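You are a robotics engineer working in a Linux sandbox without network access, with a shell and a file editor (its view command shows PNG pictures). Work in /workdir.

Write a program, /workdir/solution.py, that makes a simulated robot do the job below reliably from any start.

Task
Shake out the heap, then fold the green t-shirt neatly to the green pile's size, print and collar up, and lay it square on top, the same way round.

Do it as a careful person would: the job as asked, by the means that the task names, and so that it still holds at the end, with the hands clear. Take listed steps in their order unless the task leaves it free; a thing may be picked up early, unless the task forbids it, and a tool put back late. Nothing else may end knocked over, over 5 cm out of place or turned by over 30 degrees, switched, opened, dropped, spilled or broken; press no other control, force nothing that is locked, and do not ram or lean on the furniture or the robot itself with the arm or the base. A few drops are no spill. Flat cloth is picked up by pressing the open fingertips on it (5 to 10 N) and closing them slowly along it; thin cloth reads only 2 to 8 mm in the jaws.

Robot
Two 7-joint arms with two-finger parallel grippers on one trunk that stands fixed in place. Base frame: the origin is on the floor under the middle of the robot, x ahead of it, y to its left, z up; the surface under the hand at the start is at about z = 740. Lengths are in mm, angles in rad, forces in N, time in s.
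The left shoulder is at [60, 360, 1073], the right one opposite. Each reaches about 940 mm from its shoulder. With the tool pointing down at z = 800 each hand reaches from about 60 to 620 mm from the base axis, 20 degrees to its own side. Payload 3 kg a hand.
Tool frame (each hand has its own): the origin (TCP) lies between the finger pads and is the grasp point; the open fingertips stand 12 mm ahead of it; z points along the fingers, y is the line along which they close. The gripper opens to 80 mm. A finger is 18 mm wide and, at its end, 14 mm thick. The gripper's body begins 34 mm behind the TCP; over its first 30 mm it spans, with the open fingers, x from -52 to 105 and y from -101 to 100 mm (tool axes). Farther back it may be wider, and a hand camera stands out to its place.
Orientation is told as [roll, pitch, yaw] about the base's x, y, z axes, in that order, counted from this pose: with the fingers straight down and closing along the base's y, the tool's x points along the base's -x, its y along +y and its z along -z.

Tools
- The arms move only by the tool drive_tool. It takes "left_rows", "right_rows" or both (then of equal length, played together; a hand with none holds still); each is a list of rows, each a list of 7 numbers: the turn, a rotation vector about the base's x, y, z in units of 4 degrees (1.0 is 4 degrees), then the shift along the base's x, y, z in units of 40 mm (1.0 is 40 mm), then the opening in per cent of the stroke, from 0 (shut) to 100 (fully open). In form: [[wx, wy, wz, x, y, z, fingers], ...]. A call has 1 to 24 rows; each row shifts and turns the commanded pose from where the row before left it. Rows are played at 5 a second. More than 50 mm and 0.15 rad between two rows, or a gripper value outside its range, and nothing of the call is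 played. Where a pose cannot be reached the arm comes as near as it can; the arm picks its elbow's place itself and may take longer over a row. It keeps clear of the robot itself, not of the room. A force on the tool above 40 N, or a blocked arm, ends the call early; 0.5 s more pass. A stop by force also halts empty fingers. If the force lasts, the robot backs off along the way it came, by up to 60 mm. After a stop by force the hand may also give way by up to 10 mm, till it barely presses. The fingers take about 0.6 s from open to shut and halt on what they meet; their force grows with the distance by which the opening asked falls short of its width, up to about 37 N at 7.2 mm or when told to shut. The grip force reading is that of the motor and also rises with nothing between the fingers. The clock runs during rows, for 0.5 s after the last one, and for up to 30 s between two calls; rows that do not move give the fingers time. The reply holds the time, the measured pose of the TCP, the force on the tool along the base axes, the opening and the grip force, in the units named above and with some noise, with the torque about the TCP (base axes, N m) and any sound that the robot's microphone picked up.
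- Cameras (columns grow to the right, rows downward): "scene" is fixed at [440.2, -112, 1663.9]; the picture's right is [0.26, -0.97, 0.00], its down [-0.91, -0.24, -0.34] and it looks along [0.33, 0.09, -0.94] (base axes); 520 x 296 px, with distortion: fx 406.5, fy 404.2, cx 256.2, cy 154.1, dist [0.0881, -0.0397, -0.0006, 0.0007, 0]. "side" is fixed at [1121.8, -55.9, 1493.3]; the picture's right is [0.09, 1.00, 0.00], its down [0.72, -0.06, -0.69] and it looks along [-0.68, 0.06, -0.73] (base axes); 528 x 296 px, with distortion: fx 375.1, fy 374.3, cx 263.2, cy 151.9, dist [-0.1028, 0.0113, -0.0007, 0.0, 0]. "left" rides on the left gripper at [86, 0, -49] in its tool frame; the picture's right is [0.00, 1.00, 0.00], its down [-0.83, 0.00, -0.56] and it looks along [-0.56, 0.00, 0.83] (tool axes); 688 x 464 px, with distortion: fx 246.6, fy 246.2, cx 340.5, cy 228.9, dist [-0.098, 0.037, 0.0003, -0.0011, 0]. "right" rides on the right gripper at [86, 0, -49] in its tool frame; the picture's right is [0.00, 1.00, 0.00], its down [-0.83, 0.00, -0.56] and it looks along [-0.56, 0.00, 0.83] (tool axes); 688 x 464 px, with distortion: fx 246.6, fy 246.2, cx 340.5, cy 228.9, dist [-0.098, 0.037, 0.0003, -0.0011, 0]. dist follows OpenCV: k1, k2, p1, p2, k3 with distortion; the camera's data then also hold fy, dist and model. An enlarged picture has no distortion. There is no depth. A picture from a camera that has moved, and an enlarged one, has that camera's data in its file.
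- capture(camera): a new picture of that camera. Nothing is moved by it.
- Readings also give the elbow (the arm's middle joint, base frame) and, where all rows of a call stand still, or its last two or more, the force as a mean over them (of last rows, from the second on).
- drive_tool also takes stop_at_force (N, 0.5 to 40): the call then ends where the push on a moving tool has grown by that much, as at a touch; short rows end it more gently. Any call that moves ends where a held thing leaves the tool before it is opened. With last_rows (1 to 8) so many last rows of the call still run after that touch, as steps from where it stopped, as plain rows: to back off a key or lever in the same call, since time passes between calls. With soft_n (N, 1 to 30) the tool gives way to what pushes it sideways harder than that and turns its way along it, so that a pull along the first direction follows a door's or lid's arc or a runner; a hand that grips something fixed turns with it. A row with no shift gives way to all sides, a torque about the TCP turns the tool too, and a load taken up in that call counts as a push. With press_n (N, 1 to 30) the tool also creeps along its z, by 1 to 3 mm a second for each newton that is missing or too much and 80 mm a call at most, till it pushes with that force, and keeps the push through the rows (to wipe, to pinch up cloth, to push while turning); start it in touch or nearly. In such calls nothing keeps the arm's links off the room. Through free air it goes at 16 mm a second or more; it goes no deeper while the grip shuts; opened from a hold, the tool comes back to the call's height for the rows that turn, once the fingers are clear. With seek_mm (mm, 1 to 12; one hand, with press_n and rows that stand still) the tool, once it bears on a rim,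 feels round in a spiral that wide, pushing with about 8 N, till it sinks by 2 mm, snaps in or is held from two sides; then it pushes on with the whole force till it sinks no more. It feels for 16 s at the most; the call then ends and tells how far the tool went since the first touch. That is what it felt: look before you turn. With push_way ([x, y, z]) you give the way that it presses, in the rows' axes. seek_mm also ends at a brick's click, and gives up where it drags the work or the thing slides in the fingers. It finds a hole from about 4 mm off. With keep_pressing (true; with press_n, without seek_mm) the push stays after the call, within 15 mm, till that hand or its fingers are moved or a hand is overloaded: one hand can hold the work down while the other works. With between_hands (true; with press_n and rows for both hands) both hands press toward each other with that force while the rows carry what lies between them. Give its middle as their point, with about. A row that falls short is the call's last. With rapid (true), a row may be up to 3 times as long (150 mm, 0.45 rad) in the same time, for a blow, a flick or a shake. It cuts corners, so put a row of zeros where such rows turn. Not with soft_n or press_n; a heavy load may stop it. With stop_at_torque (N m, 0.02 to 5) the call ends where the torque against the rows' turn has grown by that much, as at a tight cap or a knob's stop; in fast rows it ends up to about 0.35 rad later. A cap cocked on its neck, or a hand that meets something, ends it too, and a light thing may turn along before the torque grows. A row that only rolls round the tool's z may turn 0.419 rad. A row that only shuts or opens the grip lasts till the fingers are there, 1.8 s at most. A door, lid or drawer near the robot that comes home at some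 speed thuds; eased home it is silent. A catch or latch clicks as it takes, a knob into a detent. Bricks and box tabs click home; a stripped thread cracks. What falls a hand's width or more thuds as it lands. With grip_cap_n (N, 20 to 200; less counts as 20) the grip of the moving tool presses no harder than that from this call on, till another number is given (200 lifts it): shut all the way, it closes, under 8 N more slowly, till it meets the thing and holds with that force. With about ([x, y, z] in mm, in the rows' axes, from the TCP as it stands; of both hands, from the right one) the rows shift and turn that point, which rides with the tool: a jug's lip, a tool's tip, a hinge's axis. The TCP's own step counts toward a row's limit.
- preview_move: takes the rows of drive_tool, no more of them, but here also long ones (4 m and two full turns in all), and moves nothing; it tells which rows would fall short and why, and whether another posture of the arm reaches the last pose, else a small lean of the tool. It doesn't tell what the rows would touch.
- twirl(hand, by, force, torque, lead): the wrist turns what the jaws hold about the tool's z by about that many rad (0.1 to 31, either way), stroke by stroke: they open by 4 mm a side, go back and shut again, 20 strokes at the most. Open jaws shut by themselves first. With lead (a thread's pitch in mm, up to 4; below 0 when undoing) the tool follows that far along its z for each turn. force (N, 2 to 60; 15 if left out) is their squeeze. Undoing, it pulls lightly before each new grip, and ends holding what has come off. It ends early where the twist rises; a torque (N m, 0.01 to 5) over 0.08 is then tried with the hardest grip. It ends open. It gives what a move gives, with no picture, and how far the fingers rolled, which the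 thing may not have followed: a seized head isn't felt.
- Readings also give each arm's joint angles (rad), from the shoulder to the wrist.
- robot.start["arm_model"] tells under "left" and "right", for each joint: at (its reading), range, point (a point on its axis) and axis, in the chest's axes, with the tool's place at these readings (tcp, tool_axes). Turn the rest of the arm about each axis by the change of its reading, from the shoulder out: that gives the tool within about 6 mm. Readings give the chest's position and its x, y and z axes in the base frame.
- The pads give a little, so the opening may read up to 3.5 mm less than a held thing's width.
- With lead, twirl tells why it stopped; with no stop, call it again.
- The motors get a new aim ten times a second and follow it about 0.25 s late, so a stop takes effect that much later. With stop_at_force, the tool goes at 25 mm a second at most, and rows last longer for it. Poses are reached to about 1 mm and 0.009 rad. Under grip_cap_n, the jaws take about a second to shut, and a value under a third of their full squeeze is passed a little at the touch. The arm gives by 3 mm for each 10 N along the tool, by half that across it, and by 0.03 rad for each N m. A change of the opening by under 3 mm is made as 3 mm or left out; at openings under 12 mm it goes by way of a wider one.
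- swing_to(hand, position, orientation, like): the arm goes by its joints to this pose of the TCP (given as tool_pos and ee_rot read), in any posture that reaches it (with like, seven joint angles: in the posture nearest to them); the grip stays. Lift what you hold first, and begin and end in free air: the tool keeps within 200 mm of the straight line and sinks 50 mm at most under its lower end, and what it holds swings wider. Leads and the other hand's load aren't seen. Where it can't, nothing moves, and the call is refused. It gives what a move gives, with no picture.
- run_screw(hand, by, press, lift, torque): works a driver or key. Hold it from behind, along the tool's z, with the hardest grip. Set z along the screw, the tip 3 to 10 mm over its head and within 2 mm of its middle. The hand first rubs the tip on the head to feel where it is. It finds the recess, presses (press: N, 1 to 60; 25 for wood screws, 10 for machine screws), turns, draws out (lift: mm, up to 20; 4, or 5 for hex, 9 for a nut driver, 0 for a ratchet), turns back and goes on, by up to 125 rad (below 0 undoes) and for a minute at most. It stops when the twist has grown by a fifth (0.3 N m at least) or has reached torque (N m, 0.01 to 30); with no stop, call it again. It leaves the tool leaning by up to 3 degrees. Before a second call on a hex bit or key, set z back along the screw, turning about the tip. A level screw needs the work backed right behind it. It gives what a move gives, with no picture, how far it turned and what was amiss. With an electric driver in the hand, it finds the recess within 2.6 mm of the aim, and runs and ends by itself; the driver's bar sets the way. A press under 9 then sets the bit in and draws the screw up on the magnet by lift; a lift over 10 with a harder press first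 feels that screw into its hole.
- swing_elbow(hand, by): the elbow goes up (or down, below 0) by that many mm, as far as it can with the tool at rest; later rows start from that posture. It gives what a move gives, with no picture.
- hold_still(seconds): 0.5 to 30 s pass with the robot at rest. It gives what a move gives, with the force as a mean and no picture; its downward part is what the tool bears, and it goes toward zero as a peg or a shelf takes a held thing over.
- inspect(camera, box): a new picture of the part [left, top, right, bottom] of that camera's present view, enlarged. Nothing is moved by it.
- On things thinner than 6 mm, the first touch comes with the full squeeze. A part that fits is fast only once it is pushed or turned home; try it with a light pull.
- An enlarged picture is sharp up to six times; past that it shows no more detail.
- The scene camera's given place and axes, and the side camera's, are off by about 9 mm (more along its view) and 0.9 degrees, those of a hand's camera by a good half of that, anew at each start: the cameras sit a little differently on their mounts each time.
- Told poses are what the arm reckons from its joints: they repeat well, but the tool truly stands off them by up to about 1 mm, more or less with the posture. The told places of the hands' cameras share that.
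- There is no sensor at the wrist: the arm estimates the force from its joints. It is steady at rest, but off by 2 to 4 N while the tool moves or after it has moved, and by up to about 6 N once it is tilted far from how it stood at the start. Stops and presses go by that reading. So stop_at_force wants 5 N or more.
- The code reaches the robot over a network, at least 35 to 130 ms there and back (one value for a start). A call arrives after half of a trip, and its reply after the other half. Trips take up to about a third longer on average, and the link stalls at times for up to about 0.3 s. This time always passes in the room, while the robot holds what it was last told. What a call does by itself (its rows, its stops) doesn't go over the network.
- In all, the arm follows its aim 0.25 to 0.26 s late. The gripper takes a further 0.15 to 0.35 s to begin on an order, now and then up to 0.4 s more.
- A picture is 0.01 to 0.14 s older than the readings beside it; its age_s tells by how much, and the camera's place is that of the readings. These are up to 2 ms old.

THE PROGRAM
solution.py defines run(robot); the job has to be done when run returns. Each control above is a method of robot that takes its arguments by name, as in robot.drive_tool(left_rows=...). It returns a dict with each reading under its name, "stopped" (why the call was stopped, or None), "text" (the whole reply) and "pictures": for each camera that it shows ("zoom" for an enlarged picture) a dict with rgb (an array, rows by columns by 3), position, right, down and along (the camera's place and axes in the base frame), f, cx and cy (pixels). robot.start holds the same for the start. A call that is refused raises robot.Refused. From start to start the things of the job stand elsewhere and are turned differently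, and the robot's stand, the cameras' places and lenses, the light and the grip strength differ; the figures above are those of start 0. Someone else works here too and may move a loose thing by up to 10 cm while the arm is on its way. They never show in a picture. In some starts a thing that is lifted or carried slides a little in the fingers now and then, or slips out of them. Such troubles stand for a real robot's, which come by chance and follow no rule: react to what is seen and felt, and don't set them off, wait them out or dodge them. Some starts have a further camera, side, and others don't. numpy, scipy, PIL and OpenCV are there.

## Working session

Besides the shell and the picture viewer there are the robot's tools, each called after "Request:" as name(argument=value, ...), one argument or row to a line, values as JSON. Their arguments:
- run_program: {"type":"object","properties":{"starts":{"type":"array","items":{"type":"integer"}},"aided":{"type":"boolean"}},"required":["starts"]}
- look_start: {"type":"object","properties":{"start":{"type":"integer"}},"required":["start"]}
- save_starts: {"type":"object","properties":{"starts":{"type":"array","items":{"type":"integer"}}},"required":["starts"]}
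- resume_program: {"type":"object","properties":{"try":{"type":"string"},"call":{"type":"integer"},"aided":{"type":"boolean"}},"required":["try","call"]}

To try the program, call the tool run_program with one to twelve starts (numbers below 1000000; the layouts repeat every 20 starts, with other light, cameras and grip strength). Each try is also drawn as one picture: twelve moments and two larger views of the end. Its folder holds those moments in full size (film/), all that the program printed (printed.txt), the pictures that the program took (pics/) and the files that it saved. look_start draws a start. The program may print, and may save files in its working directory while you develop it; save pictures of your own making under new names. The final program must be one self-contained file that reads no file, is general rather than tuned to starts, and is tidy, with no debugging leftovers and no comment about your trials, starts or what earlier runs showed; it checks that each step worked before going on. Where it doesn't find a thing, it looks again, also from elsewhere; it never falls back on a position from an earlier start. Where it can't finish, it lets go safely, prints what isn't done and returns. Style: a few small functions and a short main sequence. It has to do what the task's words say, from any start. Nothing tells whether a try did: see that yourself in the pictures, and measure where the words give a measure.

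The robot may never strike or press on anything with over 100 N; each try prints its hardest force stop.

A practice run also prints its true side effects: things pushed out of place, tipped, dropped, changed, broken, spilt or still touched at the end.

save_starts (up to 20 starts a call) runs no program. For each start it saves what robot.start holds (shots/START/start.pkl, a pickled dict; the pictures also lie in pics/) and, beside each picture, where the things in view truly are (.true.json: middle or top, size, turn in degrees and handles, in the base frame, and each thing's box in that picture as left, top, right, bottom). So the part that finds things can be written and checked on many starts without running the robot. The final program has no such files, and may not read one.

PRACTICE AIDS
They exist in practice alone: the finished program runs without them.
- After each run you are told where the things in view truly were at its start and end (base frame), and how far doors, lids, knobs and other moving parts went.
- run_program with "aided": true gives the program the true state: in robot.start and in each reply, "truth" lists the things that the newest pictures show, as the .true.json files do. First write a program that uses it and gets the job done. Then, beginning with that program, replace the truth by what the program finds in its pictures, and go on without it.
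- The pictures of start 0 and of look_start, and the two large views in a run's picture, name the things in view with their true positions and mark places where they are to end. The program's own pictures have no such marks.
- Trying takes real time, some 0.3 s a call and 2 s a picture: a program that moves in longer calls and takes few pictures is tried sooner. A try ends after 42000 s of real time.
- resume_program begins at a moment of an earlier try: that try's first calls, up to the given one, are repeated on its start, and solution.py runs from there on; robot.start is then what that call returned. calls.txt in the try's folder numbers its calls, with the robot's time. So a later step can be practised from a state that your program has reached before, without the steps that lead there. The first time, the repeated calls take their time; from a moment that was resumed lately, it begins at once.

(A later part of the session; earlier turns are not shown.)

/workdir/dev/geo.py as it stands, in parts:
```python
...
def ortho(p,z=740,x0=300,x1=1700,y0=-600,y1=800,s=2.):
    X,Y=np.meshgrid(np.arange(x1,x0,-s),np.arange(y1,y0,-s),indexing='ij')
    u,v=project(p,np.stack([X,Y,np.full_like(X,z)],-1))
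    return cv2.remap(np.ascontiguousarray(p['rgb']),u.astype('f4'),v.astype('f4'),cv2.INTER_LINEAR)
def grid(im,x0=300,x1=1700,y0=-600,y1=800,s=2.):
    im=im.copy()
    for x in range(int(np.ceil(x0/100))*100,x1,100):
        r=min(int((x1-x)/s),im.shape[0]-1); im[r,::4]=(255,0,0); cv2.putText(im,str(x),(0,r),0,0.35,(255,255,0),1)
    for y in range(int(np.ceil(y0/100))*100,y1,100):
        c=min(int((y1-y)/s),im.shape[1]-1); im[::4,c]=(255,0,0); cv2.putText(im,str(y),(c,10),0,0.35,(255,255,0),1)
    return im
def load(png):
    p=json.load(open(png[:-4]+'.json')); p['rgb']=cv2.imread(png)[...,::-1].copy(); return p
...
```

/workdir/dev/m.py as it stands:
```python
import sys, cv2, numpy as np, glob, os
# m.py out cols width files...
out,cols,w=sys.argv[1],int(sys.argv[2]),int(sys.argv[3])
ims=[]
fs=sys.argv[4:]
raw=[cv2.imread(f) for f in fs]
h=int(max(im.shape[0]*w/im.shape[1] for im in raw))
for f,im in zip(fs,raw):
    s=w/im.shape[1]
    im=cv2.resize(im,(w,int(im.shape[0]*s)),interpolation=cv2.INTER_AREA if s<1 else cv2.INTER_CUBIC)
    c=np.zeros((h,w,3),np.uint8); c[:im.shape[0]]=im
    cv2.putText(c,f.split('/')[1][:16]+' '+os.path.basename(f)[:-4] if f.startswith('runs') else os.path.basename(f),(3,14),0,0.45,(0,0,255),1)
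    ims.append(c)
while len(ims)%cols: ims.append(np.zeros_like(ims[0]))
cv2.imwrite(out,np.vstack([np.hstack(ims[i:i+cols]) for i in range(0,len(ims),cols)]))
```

```bash
cd /workdir; ls runs/005_start0/pics/*.png | tr '\n' ' '; ls runs/005_start4/pics/*.png | tr '\n' ' '; f(){ ls runs/005_start$1/pics/*_$2.png | sed -n "$3p"; }; python3 dev/m.py dev/v.png 4 480 $(for s in 0 1 2 5; do for k in 2 3 4 5; do f $s side $k; done; done) ; python3 dev/m.py dev/v2.png 3 640 $(for s in 2 4 5 10 11 16; do f $s right 6; done)
```

```text
runs/005_start0/pics/000_left.png runs/005_start0/pics/000_right.png runs/005_start0/pics/000_scene.png runs/005_start0/pics/000_side.png runs/005_start0/pics/009_left.png runs/005_start0/pics/010_right.png runs/005_start0/pics/011_side.png runs/005_start0/pics/013_left.png runs/005_start0/pics/014_right.png runs/005_start0/pics/015_side.png runs/005_start0/pics/023_left.png runs/005_start0/pics/024_right.png runs/005_start0/pics/025_side.png runs/005_start0/pics/029_left.png runs/005_start0/pics/030_right.png runs/005_start0/pics/031_side.png runs/005_start0/pics/032_scene.png runs/005_start0/pics/035_left.png runs/005_start0/pics/036_right.png runs/005_start0/pics/037_side.png runs/005_start0/pics/038_scene.png runs/005_start4/pics/000_left.png runs/005_start4/pics/000_right.png runs/005_start4/pics/000_scene.png runs/005_start4/pics/000_side.png runs/005_start4/pics/009_left.png runs/005_start4/pics/010_right.png runs/005_start4/pics/011_side.png runs/005_start4/pics/014_left.png runs/005_start4/pics/015_right.png runs/005_start4/pics/016_side.png runs/005_start4/pics/023_left.png runs/005_start4/pics/024_right.png runs/005_start4/pics/025_side.png runs/005_start4/pics/028_left.png runs/005_start4/pics/029_right.png runs/005_start4/pics/030_side.png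 runs/005_start4/pics/031_scene.png runs/005_start4/pics/034_left.png runs/005_start4/pics/035_right.png runs/005_start4/pics/036_side.png runs/005_start4/pics/037_scene.png 
```

View /workdir/dev/v.png

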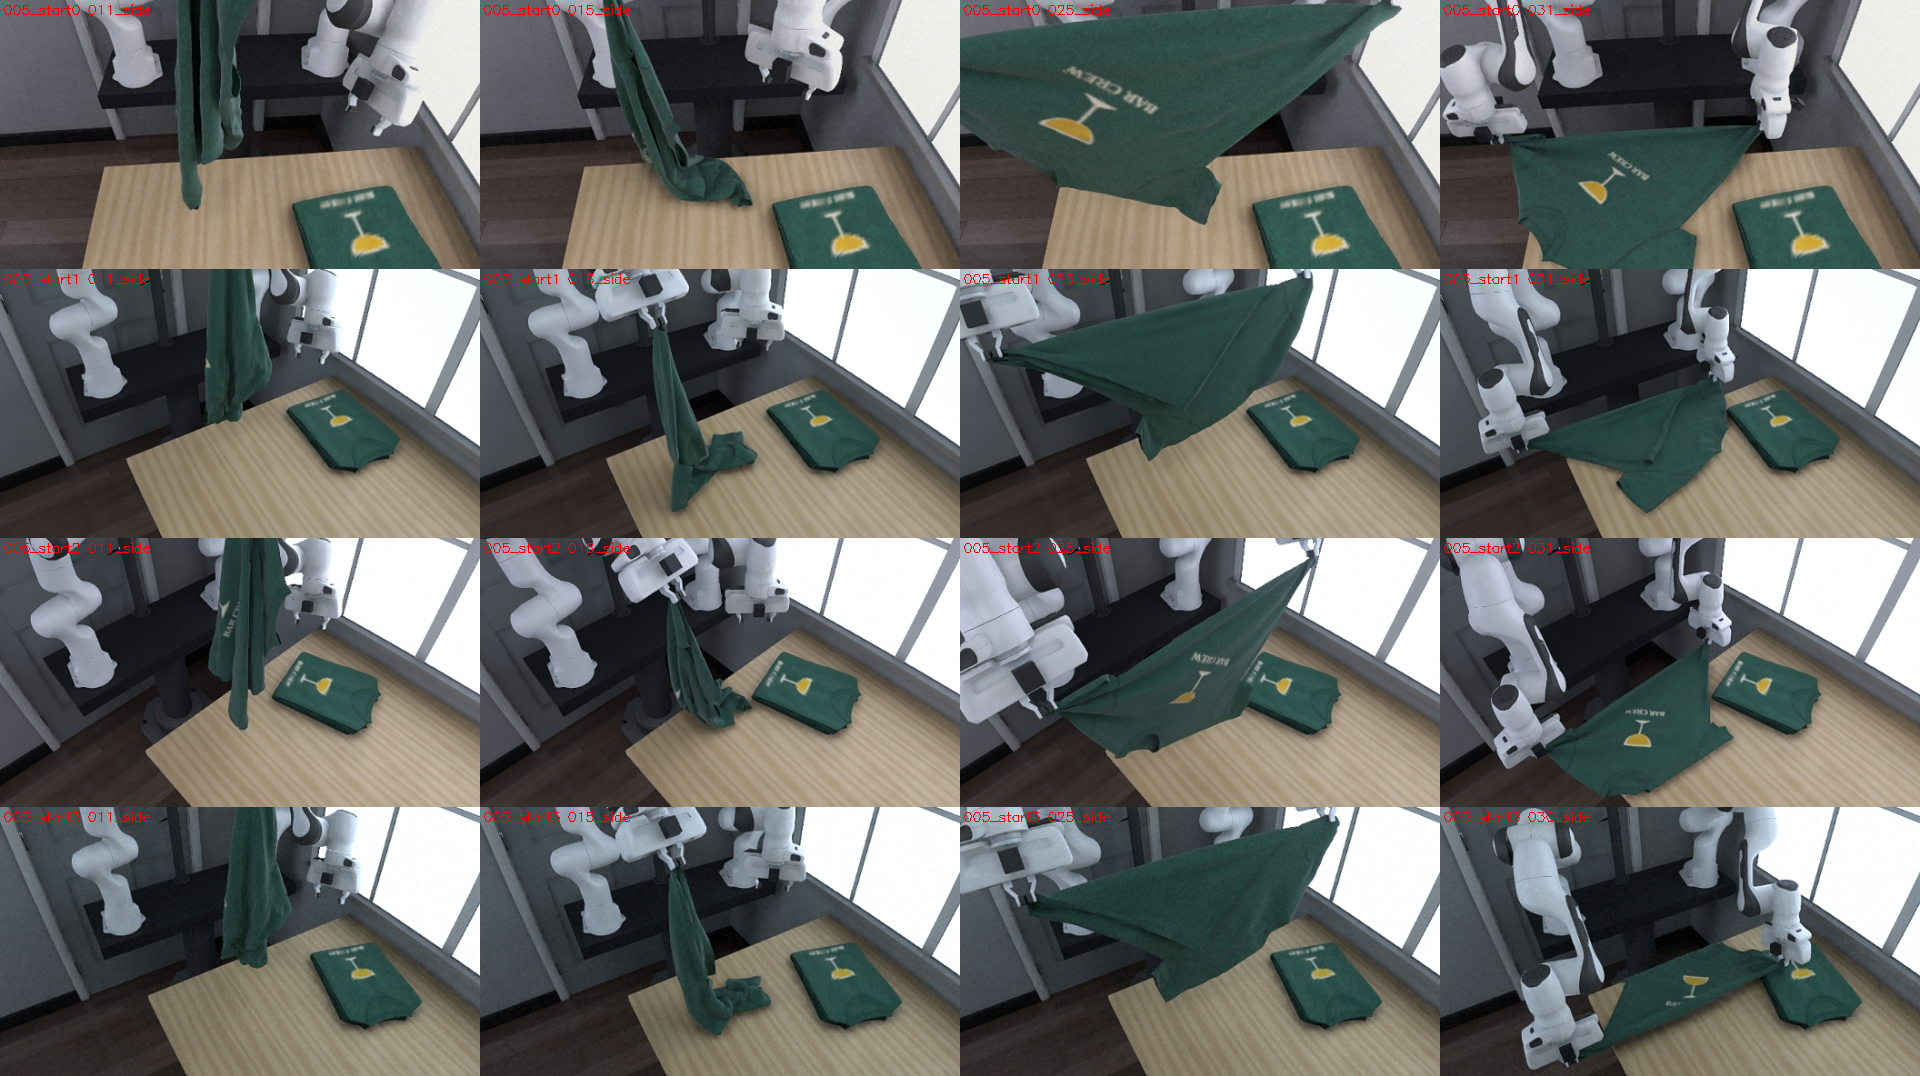

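View /workdir/dev/v2.png

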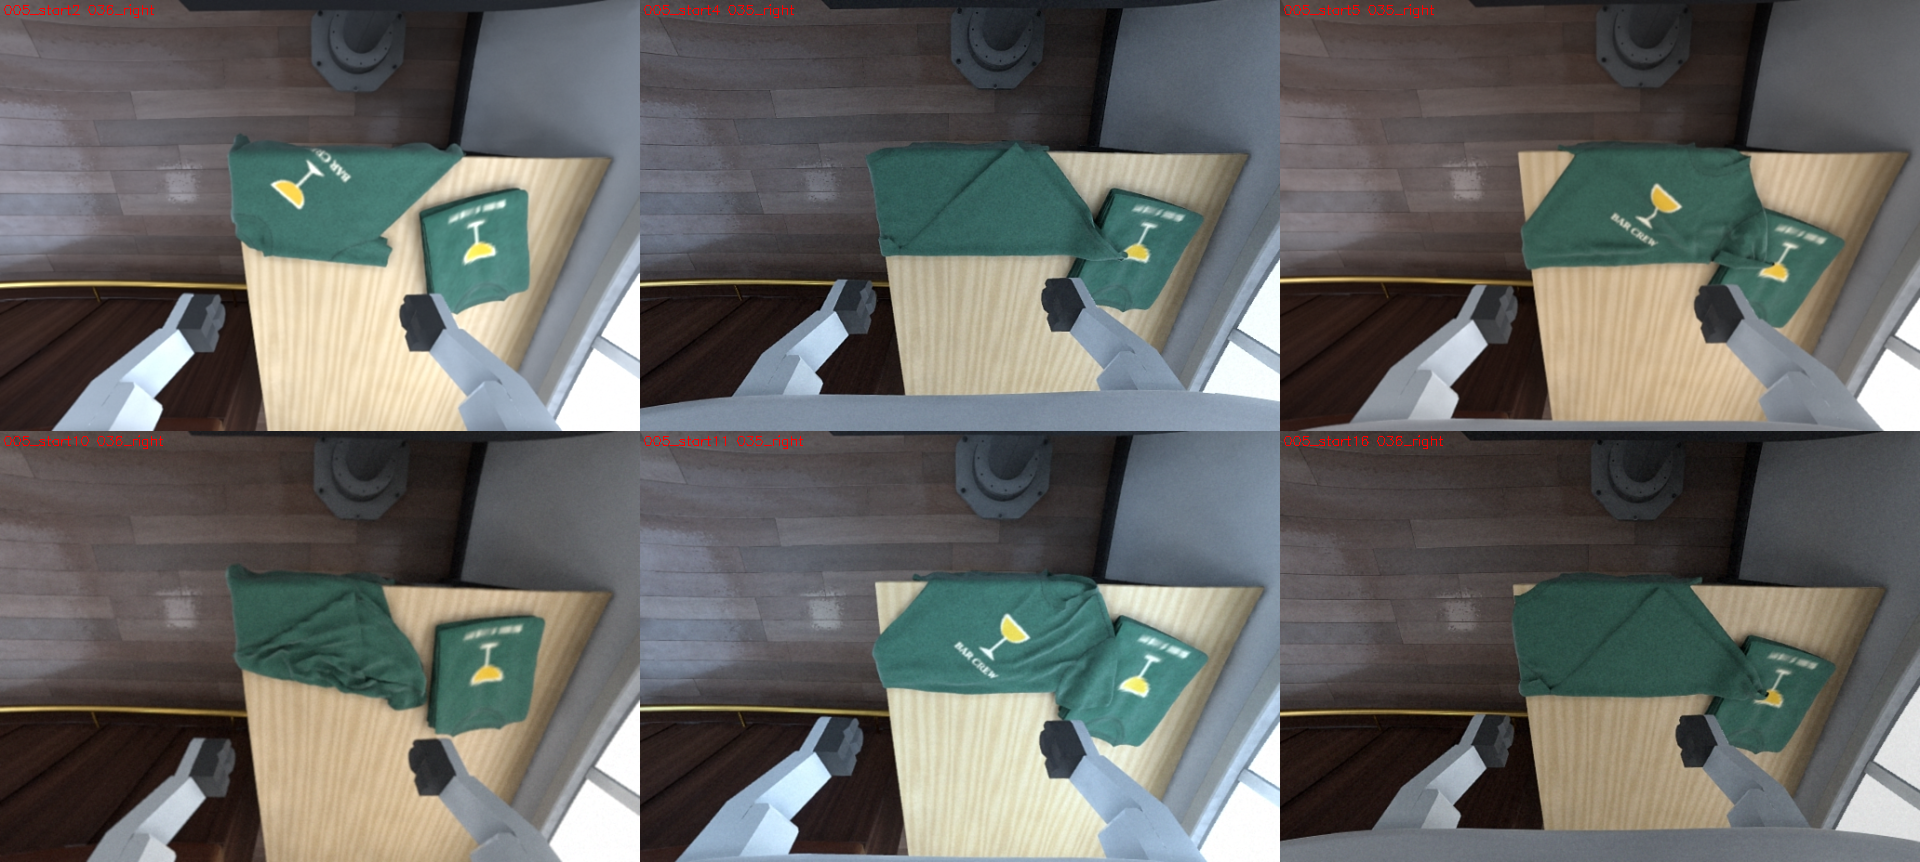

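```bash
cd /workdir; cat > /tmp/t.py <<'E'
import sys; sys.path.insert(0,'/workdir/dev')
from geo import *
ims=[]
for f in ['005_start2/pics/036_right','005_start16/pics/035_right','005_start0/pics/031_side','005_start0/pics/032_scene']:
    p=load('runs/'+f+'.png'); k=dict(x0=400,x1=1050,y0=-550,y1=400,s=1.)
    ims.append(grid(ortho(p,742,**k),**k))
cv2.imwrite('dev/v.png',np.vstack([np.hstack(ims[:2]),np.hstack(ims[2:])])[...,::-1])
E
python3 /tmp/t.py
```

```text
Traceback (most recent call last):
  File "/tmp/t.py", line 5, in <module>
    p=load('runs/'+f+'.png'); k=dict(x0=400,x1=1050,y0=-550,y1=400,s=1.)
  File "/workdir/dev/geo.py", line 28, in load
    p=json.load(open(png[:-4]+'.json')); p['rgb']=cv2.imread(png)[...,::-1].copy(); return p
                ~~~~^^^^^^^^^^^^^^^^^^
FileNotFoundError: [Errno 2] No such file or directory: 'runs/005_start16/pics/035_right.json'
```

View /workdir/dev/v.png

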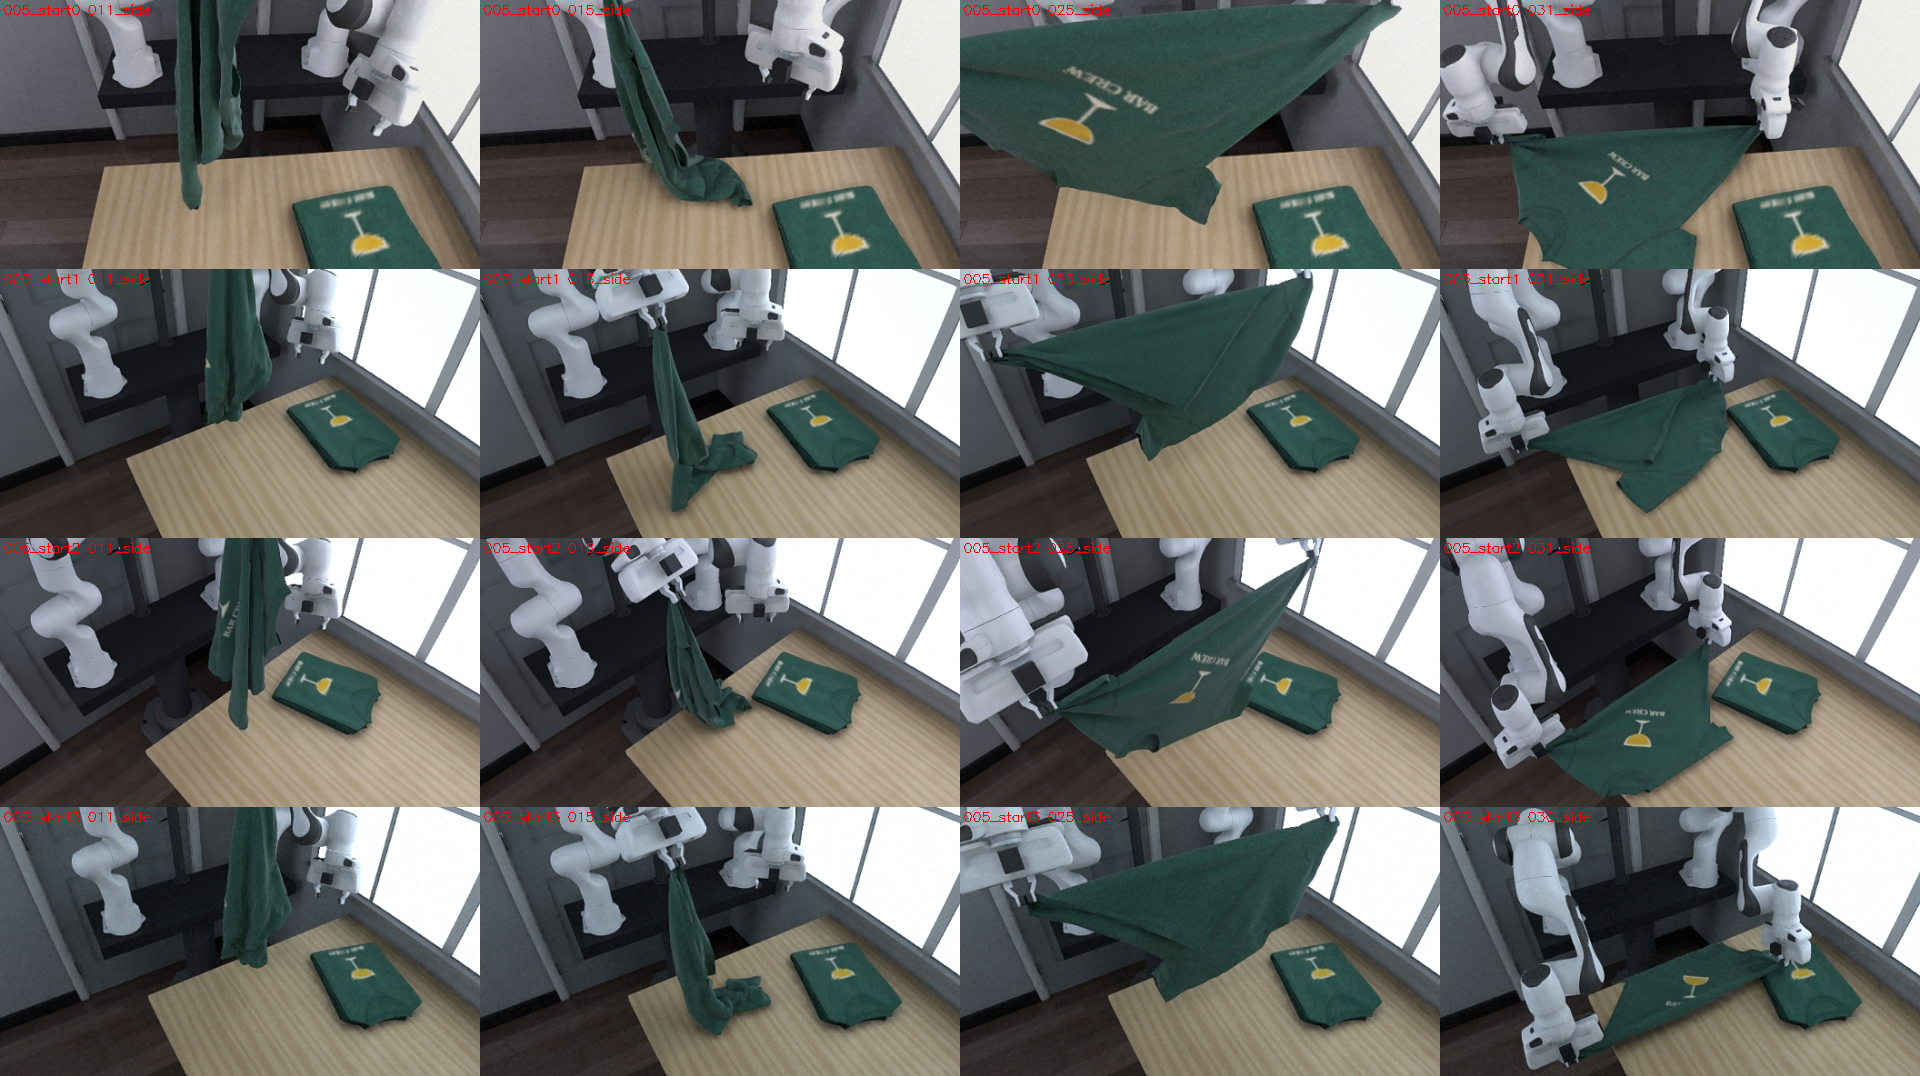

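```bash
cd /workdir; ls; ls dev runs; cat dev/base.py; cat dev/e3.py; cat dev/geo.py; cat dev/mk.sh
```

```text
dev
pics
runs
shots
solution.py
start0
dev:
base.py
e1.py
e2.py
e3.py
geo.py
kin.py
m.py
m_left.png
m_right.png
m_scene.png
m_side.png
mk.sh
mont.py
o.png
v.png
v2.png

runs:
002_start1
003_start1
004_start1
004_start2
004_start4
004_start7
005_start0
005_start1
005_start10
005_start11
005_start14
005_start16
005_start2
005_start3
005_start4
005_start5
005_start7
005_start9
import time
import cv2
import numpy as np
from scipy.spatial.transform import Rotation as Rot

DOWN = np.diag([-1.0, 1.0, -1.0])
HANDS = ("left", "right")
TABLE = 740.0
T0 = time.time()

def rpy(roll=0, pitch=0, yaw=0):
    return Rot.from_euler("xyz", [roll, pitch, yaw], degrees=True).as_matrix() @ DOWN

def frame(z, y):
    z = np.array(z, float); z /= np.linalg.norm(z)
    y = np.array(y, float); y -= z * (y @ z); y /= np.linalg.norm(y)
    return np.column_stack([np.cross(y, z), y, z])

def aim(heading=0, tilt=0, spin=0):
    """Fingers leaning by tilt toward heading, rolled by spin; as a tuple so that it can be blended."""
    return Rot.from_euler("ZYZ", [heading, -tilt, spin], degrees=True).as_matrix() @ DOWN

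class Bot:
    def __init__(self, robot):
        self.robot = robot
        self.now = dict(robot.start)
        self.grip = {h: (0.0 if self.now[h + "_width"] < 15 else min(80, self.now[h + "_width"])) for h in HANDS}
    def take(self, r):
        self.now.update(r)
        return r
    def pos(self, h): return np.array(self.now[h + "_tool_pos"], float)
    def rot(self, h): return Rot.from_euler("xyz", self.now[h + "_ee_rot"]).as_matrix() @ DOWN
    def width(self, h): return self.now[h + "_width"]
    def play(self, paths, **opt):
        """paths: hand -> list of (pos, rot, grip mm), one a row"""
        n = len(next(iter(paths.values())))
        for k in range(0, n, 24):
            args = {}
            for h, path in paths.items():
                p, R = (self.pos(h), self.rot(h)) if k == 0 else path[k - 1][:2]
                rows = []
                for q, S, g in path[k:k + 24]:
                    w = Rot.from_matrix(S @ R.T).as_rotvec(degrees=True) / 4
                    rows.append([float(v) for v in (*w, *((np.array(q) - p) / 40), min(100, g / 0.8))])
                    p, R = np.array(q, float), S
                    self.grip[h] = g
                args[h + "_rows"] = rows
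            big = max(max(np.linalg.norm(r[:3]) * np.radians(4) / 0.149, np.linalg.norm(r[3:6]) * 40 / 49.9) for rows in args.values() for r in rows)
            r = self.take(self.robot.drive_tool(**args, **opt, **({"rapid": True} if big > 1 else {})))
            if r["stopped"]:
                print("stopped:", r["stopped"])
                break
        return r
    def go(self, speed=240, hold=0, opt={}, ease=True, **routes):
        """routes: hand=[(pos, rot, grip), ...] waypoints of equal number; None keeps."""
        keys = {}
        for h, route in routes.items():
            route = [route] if isinstance(route, tuple) else route
            ks = [(self.pos(h), self.rot(h), self.grip[h])]
            for w in route:
                w = tuple(w) + (None,) * (3 - len(w))
                ks.append(tuple(ks[-1][i] if w[i] is None else (np.array(w[i], float) if i < 2 else w[i]) for i in range(3)))
            keys[h] = ks
        m = max(len(k) for k in keys.values())
        for k in keys.values(): k += [k[-1]] * (m - len(k))
        cost = [max(max(np.linalg.norm(k[i + 1][0] - k[i][0]), 330 * Rot.from_matrix(k[i + 1][1] @ k[i][1].T).magnitude(), 1e-3) for k in keys.values()) for i in range(m - 1)]
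        edge = np.r_[0, np.cumsum(cost)]
        n = int(np.ceil(edge[-1] / (speed / 5)))
        steps = np.ones(n)
        if ease and speed > 150 and n > 2:
            steps = np.r_[0.5, np.ones(n - 1), 0.5]
        at = np.r_[np.cumsum(steps) / steps.sum() * edge[-1], [edge[-1]] * hold]
        paths = {}
        for h, k in keys.items():
            paths[h] = []
            for s in at:
                i = int(np.clip(np.searchsorted(edge, s) - 1, 0, m - 2))
                u = min(1, (s - edge[i]) / cost[i])
                w = Rot.from_matrix(k[i + 1][1] @ k[i][1].T).as_rotvec()
                paths[h].append((k[i][0] + (k[i + 1][0] - k[i][0]) * u, Rot.from_rotvec(w * u).as_matrix() @ k[i][1], k[i + 1][2]))
        r = self.play(paths, **opt)
        for h, k in keys.items():
            e = np.linalg.norm(self.pos(h) - k[-1][0])
            if e > 6 and not opt: print("  MISS", h, round(e), np.round(k[-1][0]))
        return r
    def snap(self, *cams):
        out = {}
        for c in cams:
            r = self.take(self.robot.capture(camera=c))
            out[c] = r["pictures"][c]
        return out
    def say(self, tag=""):
        n = self.now
        print(tag, "t=%.1f" % n["time"], "wall=%.0f" % (time.time() - T0), *[f"{h[0]}:{np.round(n[h+'_tool_pos']).astype(int)} w={n[h+'_width']} F={n[h+'_contact_force']}" for h in HANDS], "el", round(n["left_elbow"][1]), flush=True)
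    def truth(self, show=True):
        for t in self.now.get("truth", []):
            if t["name"] == "green t-shirt":
                if show: print("   T", *[np.array(c, int) for c in t["own_corners"]], "neck", np.array(t["neck"], int), "open", t["lies_open"], "top", t["top_z"])
                return t

def start_no():
    import os, re
    return int(re.search(r"start(\d+)", os.getcwd()).group(1))

def joints(b):
    print("   q", *[f"{h[0]} {b.now[h+'_joint angles']} el {b.now[h+'_elbow']}" for h in HANDS])

def pinch(b, force=7, z=756, **spots):
    """spots: hand=(xy, R, opening)"""
    b.go(speed=350, **{h: [([*xy[:2], max(z + 90, min(b.pos(h)[2], 900))], R, o), ([*xy[:2], z + 25],)] for h, (xy, R, o) in spots.items()})
    b.go(speed=120, **{h: ([*xy[:2], z],) for h, (xy, R, o) in spots.items()})
    b.go(hold=1, opt=dict(press_n=force), **{h: (None,) for h in spots})
    b.say("pressed")
    b.go(opt=dict(press_n=force), **{h: (None, None, 0) for h in spots})
    b.say("shut")

def run(robot):
    b = Bot(robot)
    s = start_no()
    c = np.array(b.truth()["own_corners"])
    mid = np.array(b.truth(False)["centre"])
    first = 2 if s % 2 == 0 else 0
    d = (mid - c[first])[:2]; d /= np.linalg.norm(d)
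    b.go(speed=400, left=([620, 250, 1000], aim(-50, 25, -30)), right=([*c[first][:2], 950], aim()))
    pinch(b, right=(c[first][:2] + d * (8 if first else 0), aim(), 60 if first else 40))
    b.go(speed=350, right=[([650, -180, 1100], aim(20, 20)), ([620, -60, 1620], aim(25, 60))], hold=2)
    b.snap("left", "right", "side"); b.say("hang"); t = b.truth()
    c = np.array(t["own_corners"])
    low = int(np.argmin(c[:, 2])); L = 1620 - c[low, 2]
    p = b.pos("right")
    p1 = p + [650 - c[low, 0], -20 - c[low, 1], TABLE - c[low, 2]]
    b.go(speed=250, right=[(p1,), (p1 + [0, -260, -230], aim(10, 40))], left=([560, 130, 1050], aim(-40, 0, 0)))
    b.snap("left", "right", "side"); b.say("laid"); t = b.truth()
    c = np.array(t["own_corners"])
    pinch(b, left=(c[low, :2] + [0, -18], aim(-90, 0, 0), 60))
    D = L - 35
    b.go(speed=300, left=[([650, 0, 950], aim(-90, 0)), ([720, 230, 1320], aim(-10, 30, -80))], right=[(None,), ([720, 230 - D, 1320], aim(0, 30))])
    b.snap("left", "right", "side"); b.say("diag"); b.truth(); joints(b)
    v = s % 6 // 2
    def both(pts, **k):
        b.go(left=[([x, 230, z], aim(-10, tl, -80)) for x, z, tl in pts], right=[([x, 230 - D, z], aim(0, tl)) for x, z, tl in pts], **k)
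    if v == 0:
        both([(870, 1270, 50)], speed=250, hold=2)
        both([(450, 820, 0)], speed=250)
    elif v == 1:
        both([(500, 1330, 20)], speed=300)
        both([(830, 1250, 40), (780, 1100, 30), (450, 820, 0)], speed=700, ease=False)
    else:
        both([(400, 1250, 10), (400, 880, 0), (760, 820, 15)], speed=300)
    b.snap("left", "right", "side", "scene"); b.say("down"); b.truth(); joints(b)
    b.go(left=(None, None, 50), right=(None, None, 50))
    b.go(speed=400, left=[(b.pos("left") + [0, 0, 100],), ([520, 200, 1230], aim(0, -15), 80)], right=[(b.pos("right") + [0, 0, 100],), ([520, -200, 1230], aim(0, -15), 80)])
    b.snap("left", "right", "side", "scene"); b.say("end"); b.truth(); joints(b)
import pickle, numpy as np, cv2, json, glob
def project(p, P):
    P=np.asarray(P,float)
    d=P-np.asarray(p['position'])
    x=d@np.asarray(p['right']); y=d@np.asarray(p['down']); z=d@np.asarray(p['along'])
    ok=z>1
    z=np.where(ok,z,1)
    x=x/z;y=y/z
    k1,k2,p1,p2,k3=p.get('dist',[0]*5)
    r2=x*x+y*y
    g=1+k1*r2+k2*r2**2+k3*r2**3
    u=p['f']*(x*g+2*p1*x*y+p2*(r2+2*x*x))+p['cx']
    v=p.get('fy',p['f'])*(y*g+p1*(r2+2*y*y)+2*p2*x*y)+p['cy']
    ok&=r2<(3.5 if p['f']<330 else 1.0)
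    return np.where(ok,u,-1),np.where(ok,v,-1)
def ortho(p,z=740,x0=300,x1=1700,y0=-600,y1=800,s=2.):
    X,Y=np.meshgrid(np.arange(x1,x0,-s),np.arange(y1,y0,-s),indexing='ij')
    u,v=project(p,np.stack([X,Y,np.full_like(X,z)],-1))
    return cv2.remap(np.ascontiguousarray(p['rgb']),u.astype('f4'),v.astype('f4'),cv2.INTER_LINEAR)
def grid(im,x0=300,x1=1700,y0=-600,y1=800,s=2.):
    im=im.copy()
    for x in range(int(np.ceil(x0/100))*100,x1,100):
        r=min(int((x1-x)/s),im.shape[0]-1); im[r,::4]=(255,0,0); cv2.putText(im,str(x),(0,r),0,0.35,(255,255,0),1)
    for y in range(int(np.ceil(y0/100))*100,y1,100):
        c=min(int((y1-y)/s),im.shape[1]-1); im[::4,c]=(255,0,0); cv2.putText(im,str(y),(c,10),0,0.35,(255,255,0),1)
    return im
def load(png):
    p=json.load(open(png[:-4]+'.json')); p['rgb']=cv2.imread(png)[...,::-1].copy(); return p
if __name__=='__main__':
    ims=[]
    for i,c in [(0,'left'),(0,'right'),(0,'scene'),(9,'side')]:
        s=pickle.load(open(f'shots/{i}/start.pkl','rb'))
        ims.append(grid(ortho(s['pictures'][c])))
    cv2.imwrite('dev/o.png',np.vstack([np.hstack(ims[:2]),np.hstack(ims[2:])])[...,::-1])
    for i in range(20):
        s=pickle.load(open(f'shots/{i}/start.pkl','rb'))
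        print(i,[(c,p['rgb'].shape[:2],p['f']) for c,p in s['pictures'].items()], s['pictures']['left']['position']-np.array(s['left_tool_pos']), s['pictures']['left']['along'])
#!/bin/bash
# build solution.py from dev parts
cd /workdir; cat "$@" > solution.py
```

```bash
cd /workdir; cat dev/kin.py; cat dev/m.py; ls shots/0 shots/0/pics; cat shots/0/pics/000_scene.true.json
```

```text
import pickle, numpy as np
from scipy.spatial.transform import Rotation as Rot
from scipy.optimize import least_squares
import sys; sys.path.insert(0,'/workdir/dev')
from base import rpy, frame
S=pickle.load(open('/workdir/shots/0/start.pkl','rb'))
M=S['arm_model']; CH=np.array([0,0,1073.])
def rod(a,t):
    K=np.array([[0,-a[2],a[1]],[a[2],0,-a[0]],[-a[1],a[0],0]])
    return np.eye(3)+np.sin(t)*K+(1-np.cos(t))*K@K
def fk(h,q):
    m=M[h]; R=np.eye(3); t=CH.copy(); pts=[]; axs=[]
    for a,p,q0,qi in zip(m['axis'],m['point'],m['at'],q):
        a=np.array(a);a=a/np.linalg.norm(a);p=np.array(p)
        pts.append(R@p+t); axs.append(R@a)
        Ri=rod(a,qi-q0)
        t=t+R@(p-Ri@p); R=R@Ri
    return R@np.array(m['tcp'])+t, R@np.array(m['tool_axes']).T, np.array(pts), np.array(axs)
def ik(h,p,R,q0=None,it=60):
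    m=M[h]; lo,hi=np.array(m['range']).T
    q=np.array(m['at'] if q0 is None else q0,float)
    for _ in range(it):
        P,Q,pts,ax=fk(h,q)
        e=np.r_[(np.array(p)-P)/300,Rot.from_matrix(R@Q.T).as_rotvec()]
        if np.abs(e).max()<1e-3: break
        J=np.vstack([np.cross(ax,P-pts).T/300,ax.T])
        free=np.ones(7,bool)
        for _ in range(3):
            Jf=J*free
            dq=Jf.T@np.linalg.solve(Jf@Jf.T+1e-3*np.eye(6),e)
            bad=((q<=lo+1e-6)&(dq<0))|((q>=hi-1e-6)&(dq>0))
            if not bad.any(): break
            free&=~bad
        dq*=min(1,0.3/np.abs(dq).max())
        q=np.clip(q+dq,lo,hi)
    P,Q,pts,ax=fk(h,q)
    return q,np.linalg.norm(P-p),np.degrees(Rot.from_matrix(R@Q.T).magnitude()),pts
def track(h,poses,q0=None,show=True):
    q=np.array(M[h]['at'] if q0 is None else q0)
    for p,R in poses:
        P,Q,_,_=fk(h,q); w=Rot.from_matrix(R@Q.T).as_rotvec(); worst=0; ym=-1e9
        for s in np.linspace(0,1,13)[1:]:
            q,e,a,pts=ik(h,P+(np.array(p)-P)*s,Rot.from_rotvec(w*s).as_matrix()@Q,q,25)
            worst=max(worst,e); ym=max(ym,pts[:,1].max())
        if show: print(h,np.round(p),'err %.0f/%.0f worst %.0f'%(e,a,worst),'q',np.round(q,2),'elbow',np.round(pts[3]),'wrist',np.round(pts[4]),'ymax %.0f'%ym)
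    return q
if __name__=='__main__':
    print(fk('left',[0.127, -0.524, 0.019, 2.257, 0.01, 1.405, 0.143])[:1])
    track('left',[([450,300,1200],rpy()),([566.6, 336.4, 1122.6],rpy(-10,51,42))])
    for h,sg in (('left',1),('right',-1)):
        sh=np.array([60,360*sg,0])
        for z,tilt in [(850,90),(850,70),(850,50),(1000,90),(1200,90),(1400,90),(1600,90),(1750,90),(1500,45),(1600,60)]:
            p=np.array([480,-50,z]); d=(p-sh)*[1,1,0]; d=d/np.linalg.norm(d)
            t=np.radians(tilt)
            R=frame(d*np.sin(t)+[0,0,-np.cos(t)],np.cross([0,0,1],d))
            print(z,tilt,end=' '); track(h,[(p,R)])
import sys, cv2, numpy as np, glob, os
# m.py out cols width files...
out,cols,w=sys.argv[1],int(sys.argv[2]),int(sys.argv[3])
ims=[]
fs=sys.argv[4:]
raw=[cv2.imread(f) for f in fs]
h=int(max(im.shape[0]*w/im.shape[1] for im in raw))
for f,im in zip(fs,raw):
    s=w/im.shape[1]
    im=cv2.resize(im,(w,int(im.shape[0]*s)),interpolation=cv2.INTER_AREA if s<1 else cv2.INTER_CUBIC)
    c=np.zeros((h,w,3),np.uint8); c[:im.shape[0]]=im
    cv2.putText(c,f.split('/')[1][:16]+' '+os.path.basename(f)[:-4] if f.startswith('runs') else os.path.basename(f),(3,14),0,0.45,(0,0,255),1)
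    ims.append(c)
while len(ims)%cols: ims.append(np.zeros_like(ims[0]))
cv2.imwrite(out,np.vstack([np.hstack(ims[i:i+cols]) for i in range(0,len(ims),cols)]))
shots/0:
pics
start.pkl

shots/0/pics:
000_left.json
000_left.png
000_left.true.json
000_right.json
000_right.png
000_right.true.json
000_scene.json
000_scene.png
000_scene.true.json
000_side.json
000_side.png
000_side.true.json
{"time_s": 0.0, "things": [{"name": "green t-shirt", "centre": [698.0, -232.0, 784.0], "corners": [[788.0, -303.0, 743.0], [764.0, -88.0, 747.0], [590.0, -161.0, 750.0], [635.0, -308.0, 802.0]], "top_z": 884.0, "own_corners": [[792.0, -225.0, 743.0], [688.0, -251.0, 742.0], [779.0, -107.0, 752.0], [767.0, -292.0, 741.0]], "lies_open": 0.12, "neck": [589.0, -201.0, 744.0], "box": [281, 149, 386, 237]}, {"name": "folded green t-shirt", "centre": [836.0, 265.0, 769.0], "size": [286.0, 372.0, 20.0], "yaw": -83.0, "tilt": 0, "foot_top_z": [760.0, 779.0], "box": [78, 28, 216, 164]}, {"name": "folded green t-shirt", "centre": [841.0, 264.0, 749.0], "size": [286.0, 372.0, 20.0], "yaw": -86.0, "tilt": 0, "foot_top_z": [736.0, 762.0], "box": [82, 52, 221, 171]}]}
```

View /workdir/start0/pics/000_scene.png

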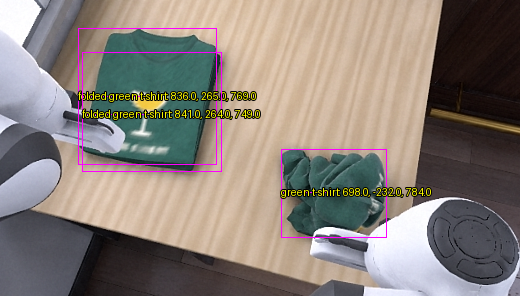

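```bash
cd /workdir; ls runs/005_start2 runs/005_start2/pics runs/005_start2/film; cat runs/005_start2/printed.txt; cat runs/005_start2/calls.txt | cut -c1-150
```

```text
runs/005_start2:
calls.txt
film
film.png
pics
printed.txt
solution.py

runs/005_start2/film:
00_0s.png
01_5s.png
02_5s.png
03_11s.png
04_18s.png
05_24s.png
06_24s.png
07_29s.png
08_32s.png
09_36s.png
10_36s.png
11_36s.png

runs/005_start2/pics:
000_left.json
000_left.png
000_right.json
000_right.png
000_scene.json
000_scene.png
000_side.json
000_side.png
009_left.json
009_left.png
010_right.json
010_right.png
011_side.json
011_side.png
014_left.json
014_left.png
015_right.json
015_right.png
016_side.json
016_side.png
023_left.json
023_left.png
024_right.json
024_right.png
025_side.json
025_side.png
029_left.json
029_left.png
030_right.json
030_right.png
031_side.json
031_side.png
032_scene.json
032_scene.png
035_left.json
035_left.png
036_right.json
036_right.png
037_side.json
037_side.png
038_scene.json
038_scene.png
   T [ 792 -225  743] [ 688 -251  742] [ 779 -108  752] [ 767 -292  741] neck [ 589 -201  744] open 0.12 top 884.0
pressed t=5.3 wall=65 l:[ 620  250 1001] w=80.1 F=[0.4, -0.5, 0.5] r:[ 776 -114  753] w=60.1 F=[-1.9, -0.6, 6.8] el 344
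shut t=10.9 wall=310 l:[ 620  250 1001] w=80.1 F=[0.5, -0.4, 0.4] r:[ 776 -114  754] w=3.4 F=[0.7, -0.7, 6.6] el 344
hang t=14.7 wall=459 l:[ 620  250 1000] w=80.1 F=[2.3, -0.3, 0.8] r:[ 619  -60 1615] w=3.4 F=[1.6, -0.2, -2.7] el 344
   T [ 688 -153  825] [ 584  -55 1041] [ 615  -60 1618] [609 -34 905] neck [ 724  -71 1250] open 0.07 top 1626.0
laid t=18.4 wall=558 l:[ 560  130 1050] w=80.1 F=[0.3, -1.3, -0.5] r:[ 580 -187 1300] w=3.4 F=[0.8, -0.3, -0.8] el 323
   T [658  25 742] [495 -84 772] [ 578 -187 1303] [486  45 748] neck [ 657 -150  932] open 0.13 top 1311.0
pressed t=22.6 wall=663 l:[659   7 758] w=60.3 F=[-0.1, -0.6, 6.9] r:[ 580 -188 1300] w=3.4 F=[1.6, 0.6, -1.5] el 237
shut t=24.2 wall=703 l:[659   6 758] w=3.1 F=[-0.4, -1.0, 5.5] r:[ 580 -188 1300] w=3.4 F=[1.6, 0.7, -1.5] el 236
diag t=27.2 wall=760 l:[ 719  231 1315] w=2.9 F=[1.0, -2.3, -0.9] r:[ 720 -529 1320] w=3.4 F=[2.7, -0.2, -2.0] el 342
   T [ 732  236 1288] [ 677  -68 1010] [ 719 -528 1323] [729 -35 818] neck [ 695 -376  975] open 0.13 top 1331.0
   q l [0.056, 0.073, 0.148, 1.536, -0.031, 1.007, -1.356] el [163.0, 342.0, 1382.1] r [0.007, 0.131, -0.319, 1.445, 0.216, 1.08, -0.356] el [178.8, -385.0, 1375.9]
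down t=31.4 wall=834 l:[450 230 821] w=2.6 F=[1.8, -1.6, 0.2] r:[ 450 -530  820] w=3.4 F=[0.5, -0.4, 0.1] el 329
   T [460 237 794] [684 -86 742] [ 450 -529  823] [711 -35 741] neck [ 709 -399  744] open 0.55 top 829.0
   q l [0.133, 0.168, 0.169, 2.683, -0.103, 0.295, -1.173] el [189.9, 328.9, 1371.0] r [-0.028, 0.204, -0.339, 2.639, 0.223, 0.311, -0.572] el [199.1, -390.9, 1367.1]
end t=35.6 wall=878 l:[ 520  199 1229] w=79.8 F=[0.2, -0.5, -0.2] r:[ 520 -201 1230] w=80.1 F=[1.3, 1.0, 0.0] el 336
   T [484 214 665] [675 -90 742] [ 458 -450  552] [711 -36 741] neck [ 718 -400  743] open 0.44 top 760.0
   q l [-0.007, -0.063, 0.297, 1.695, 0.093, 1.754, 0.291] el [119.2, 336.1, 1392.9] r [0.298, -0.059, 0.003, 1.693, 0.072, 1.758, 0.307] el [120.9, -341.0, 1392.9]
1 2.0 s drive_tool
2 3.4 s drive_tool
3 4.3 s drive_tool
4 5.3 s drive_tool
5 10.9 s drive_tool
6 14.7 s drive_tool
7 14.8 s capture
8 14.9 s capture
9 15.0 s capture
10 18.4 s drive_tool
11 18.5 s capture
12 18.6 s capture
13 18.7 s capture
14 20.7 s drive_tool
15 21.7 s drive_tool
16 22.6 s drive_tool
17 24.2 s drive_tool
18 27.2 s drive_tool
19 27.3 s capture
20 27.4 s capture
21 27.5 s capture
22 29.2 s drive_tool
23 31.4 s drive_tool
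24 31.5 s capture
25 31.6 s capture
26 31.7 s capture
27 31.8 s capture
28 33.2 s drive_tool
29 35.6 s drive_tool
30 35.6 s capture
31 35.8 s capture
32 35.9 s capture
33 36.0 s capture
```

```bash
cd /workdir; python3 dev/m.py dev/v.png 3 600 runs/005_start2/pics/{011_side,025_side,031_side,035_left,036_right,032_scene}.png
```

```text
(no output)
```

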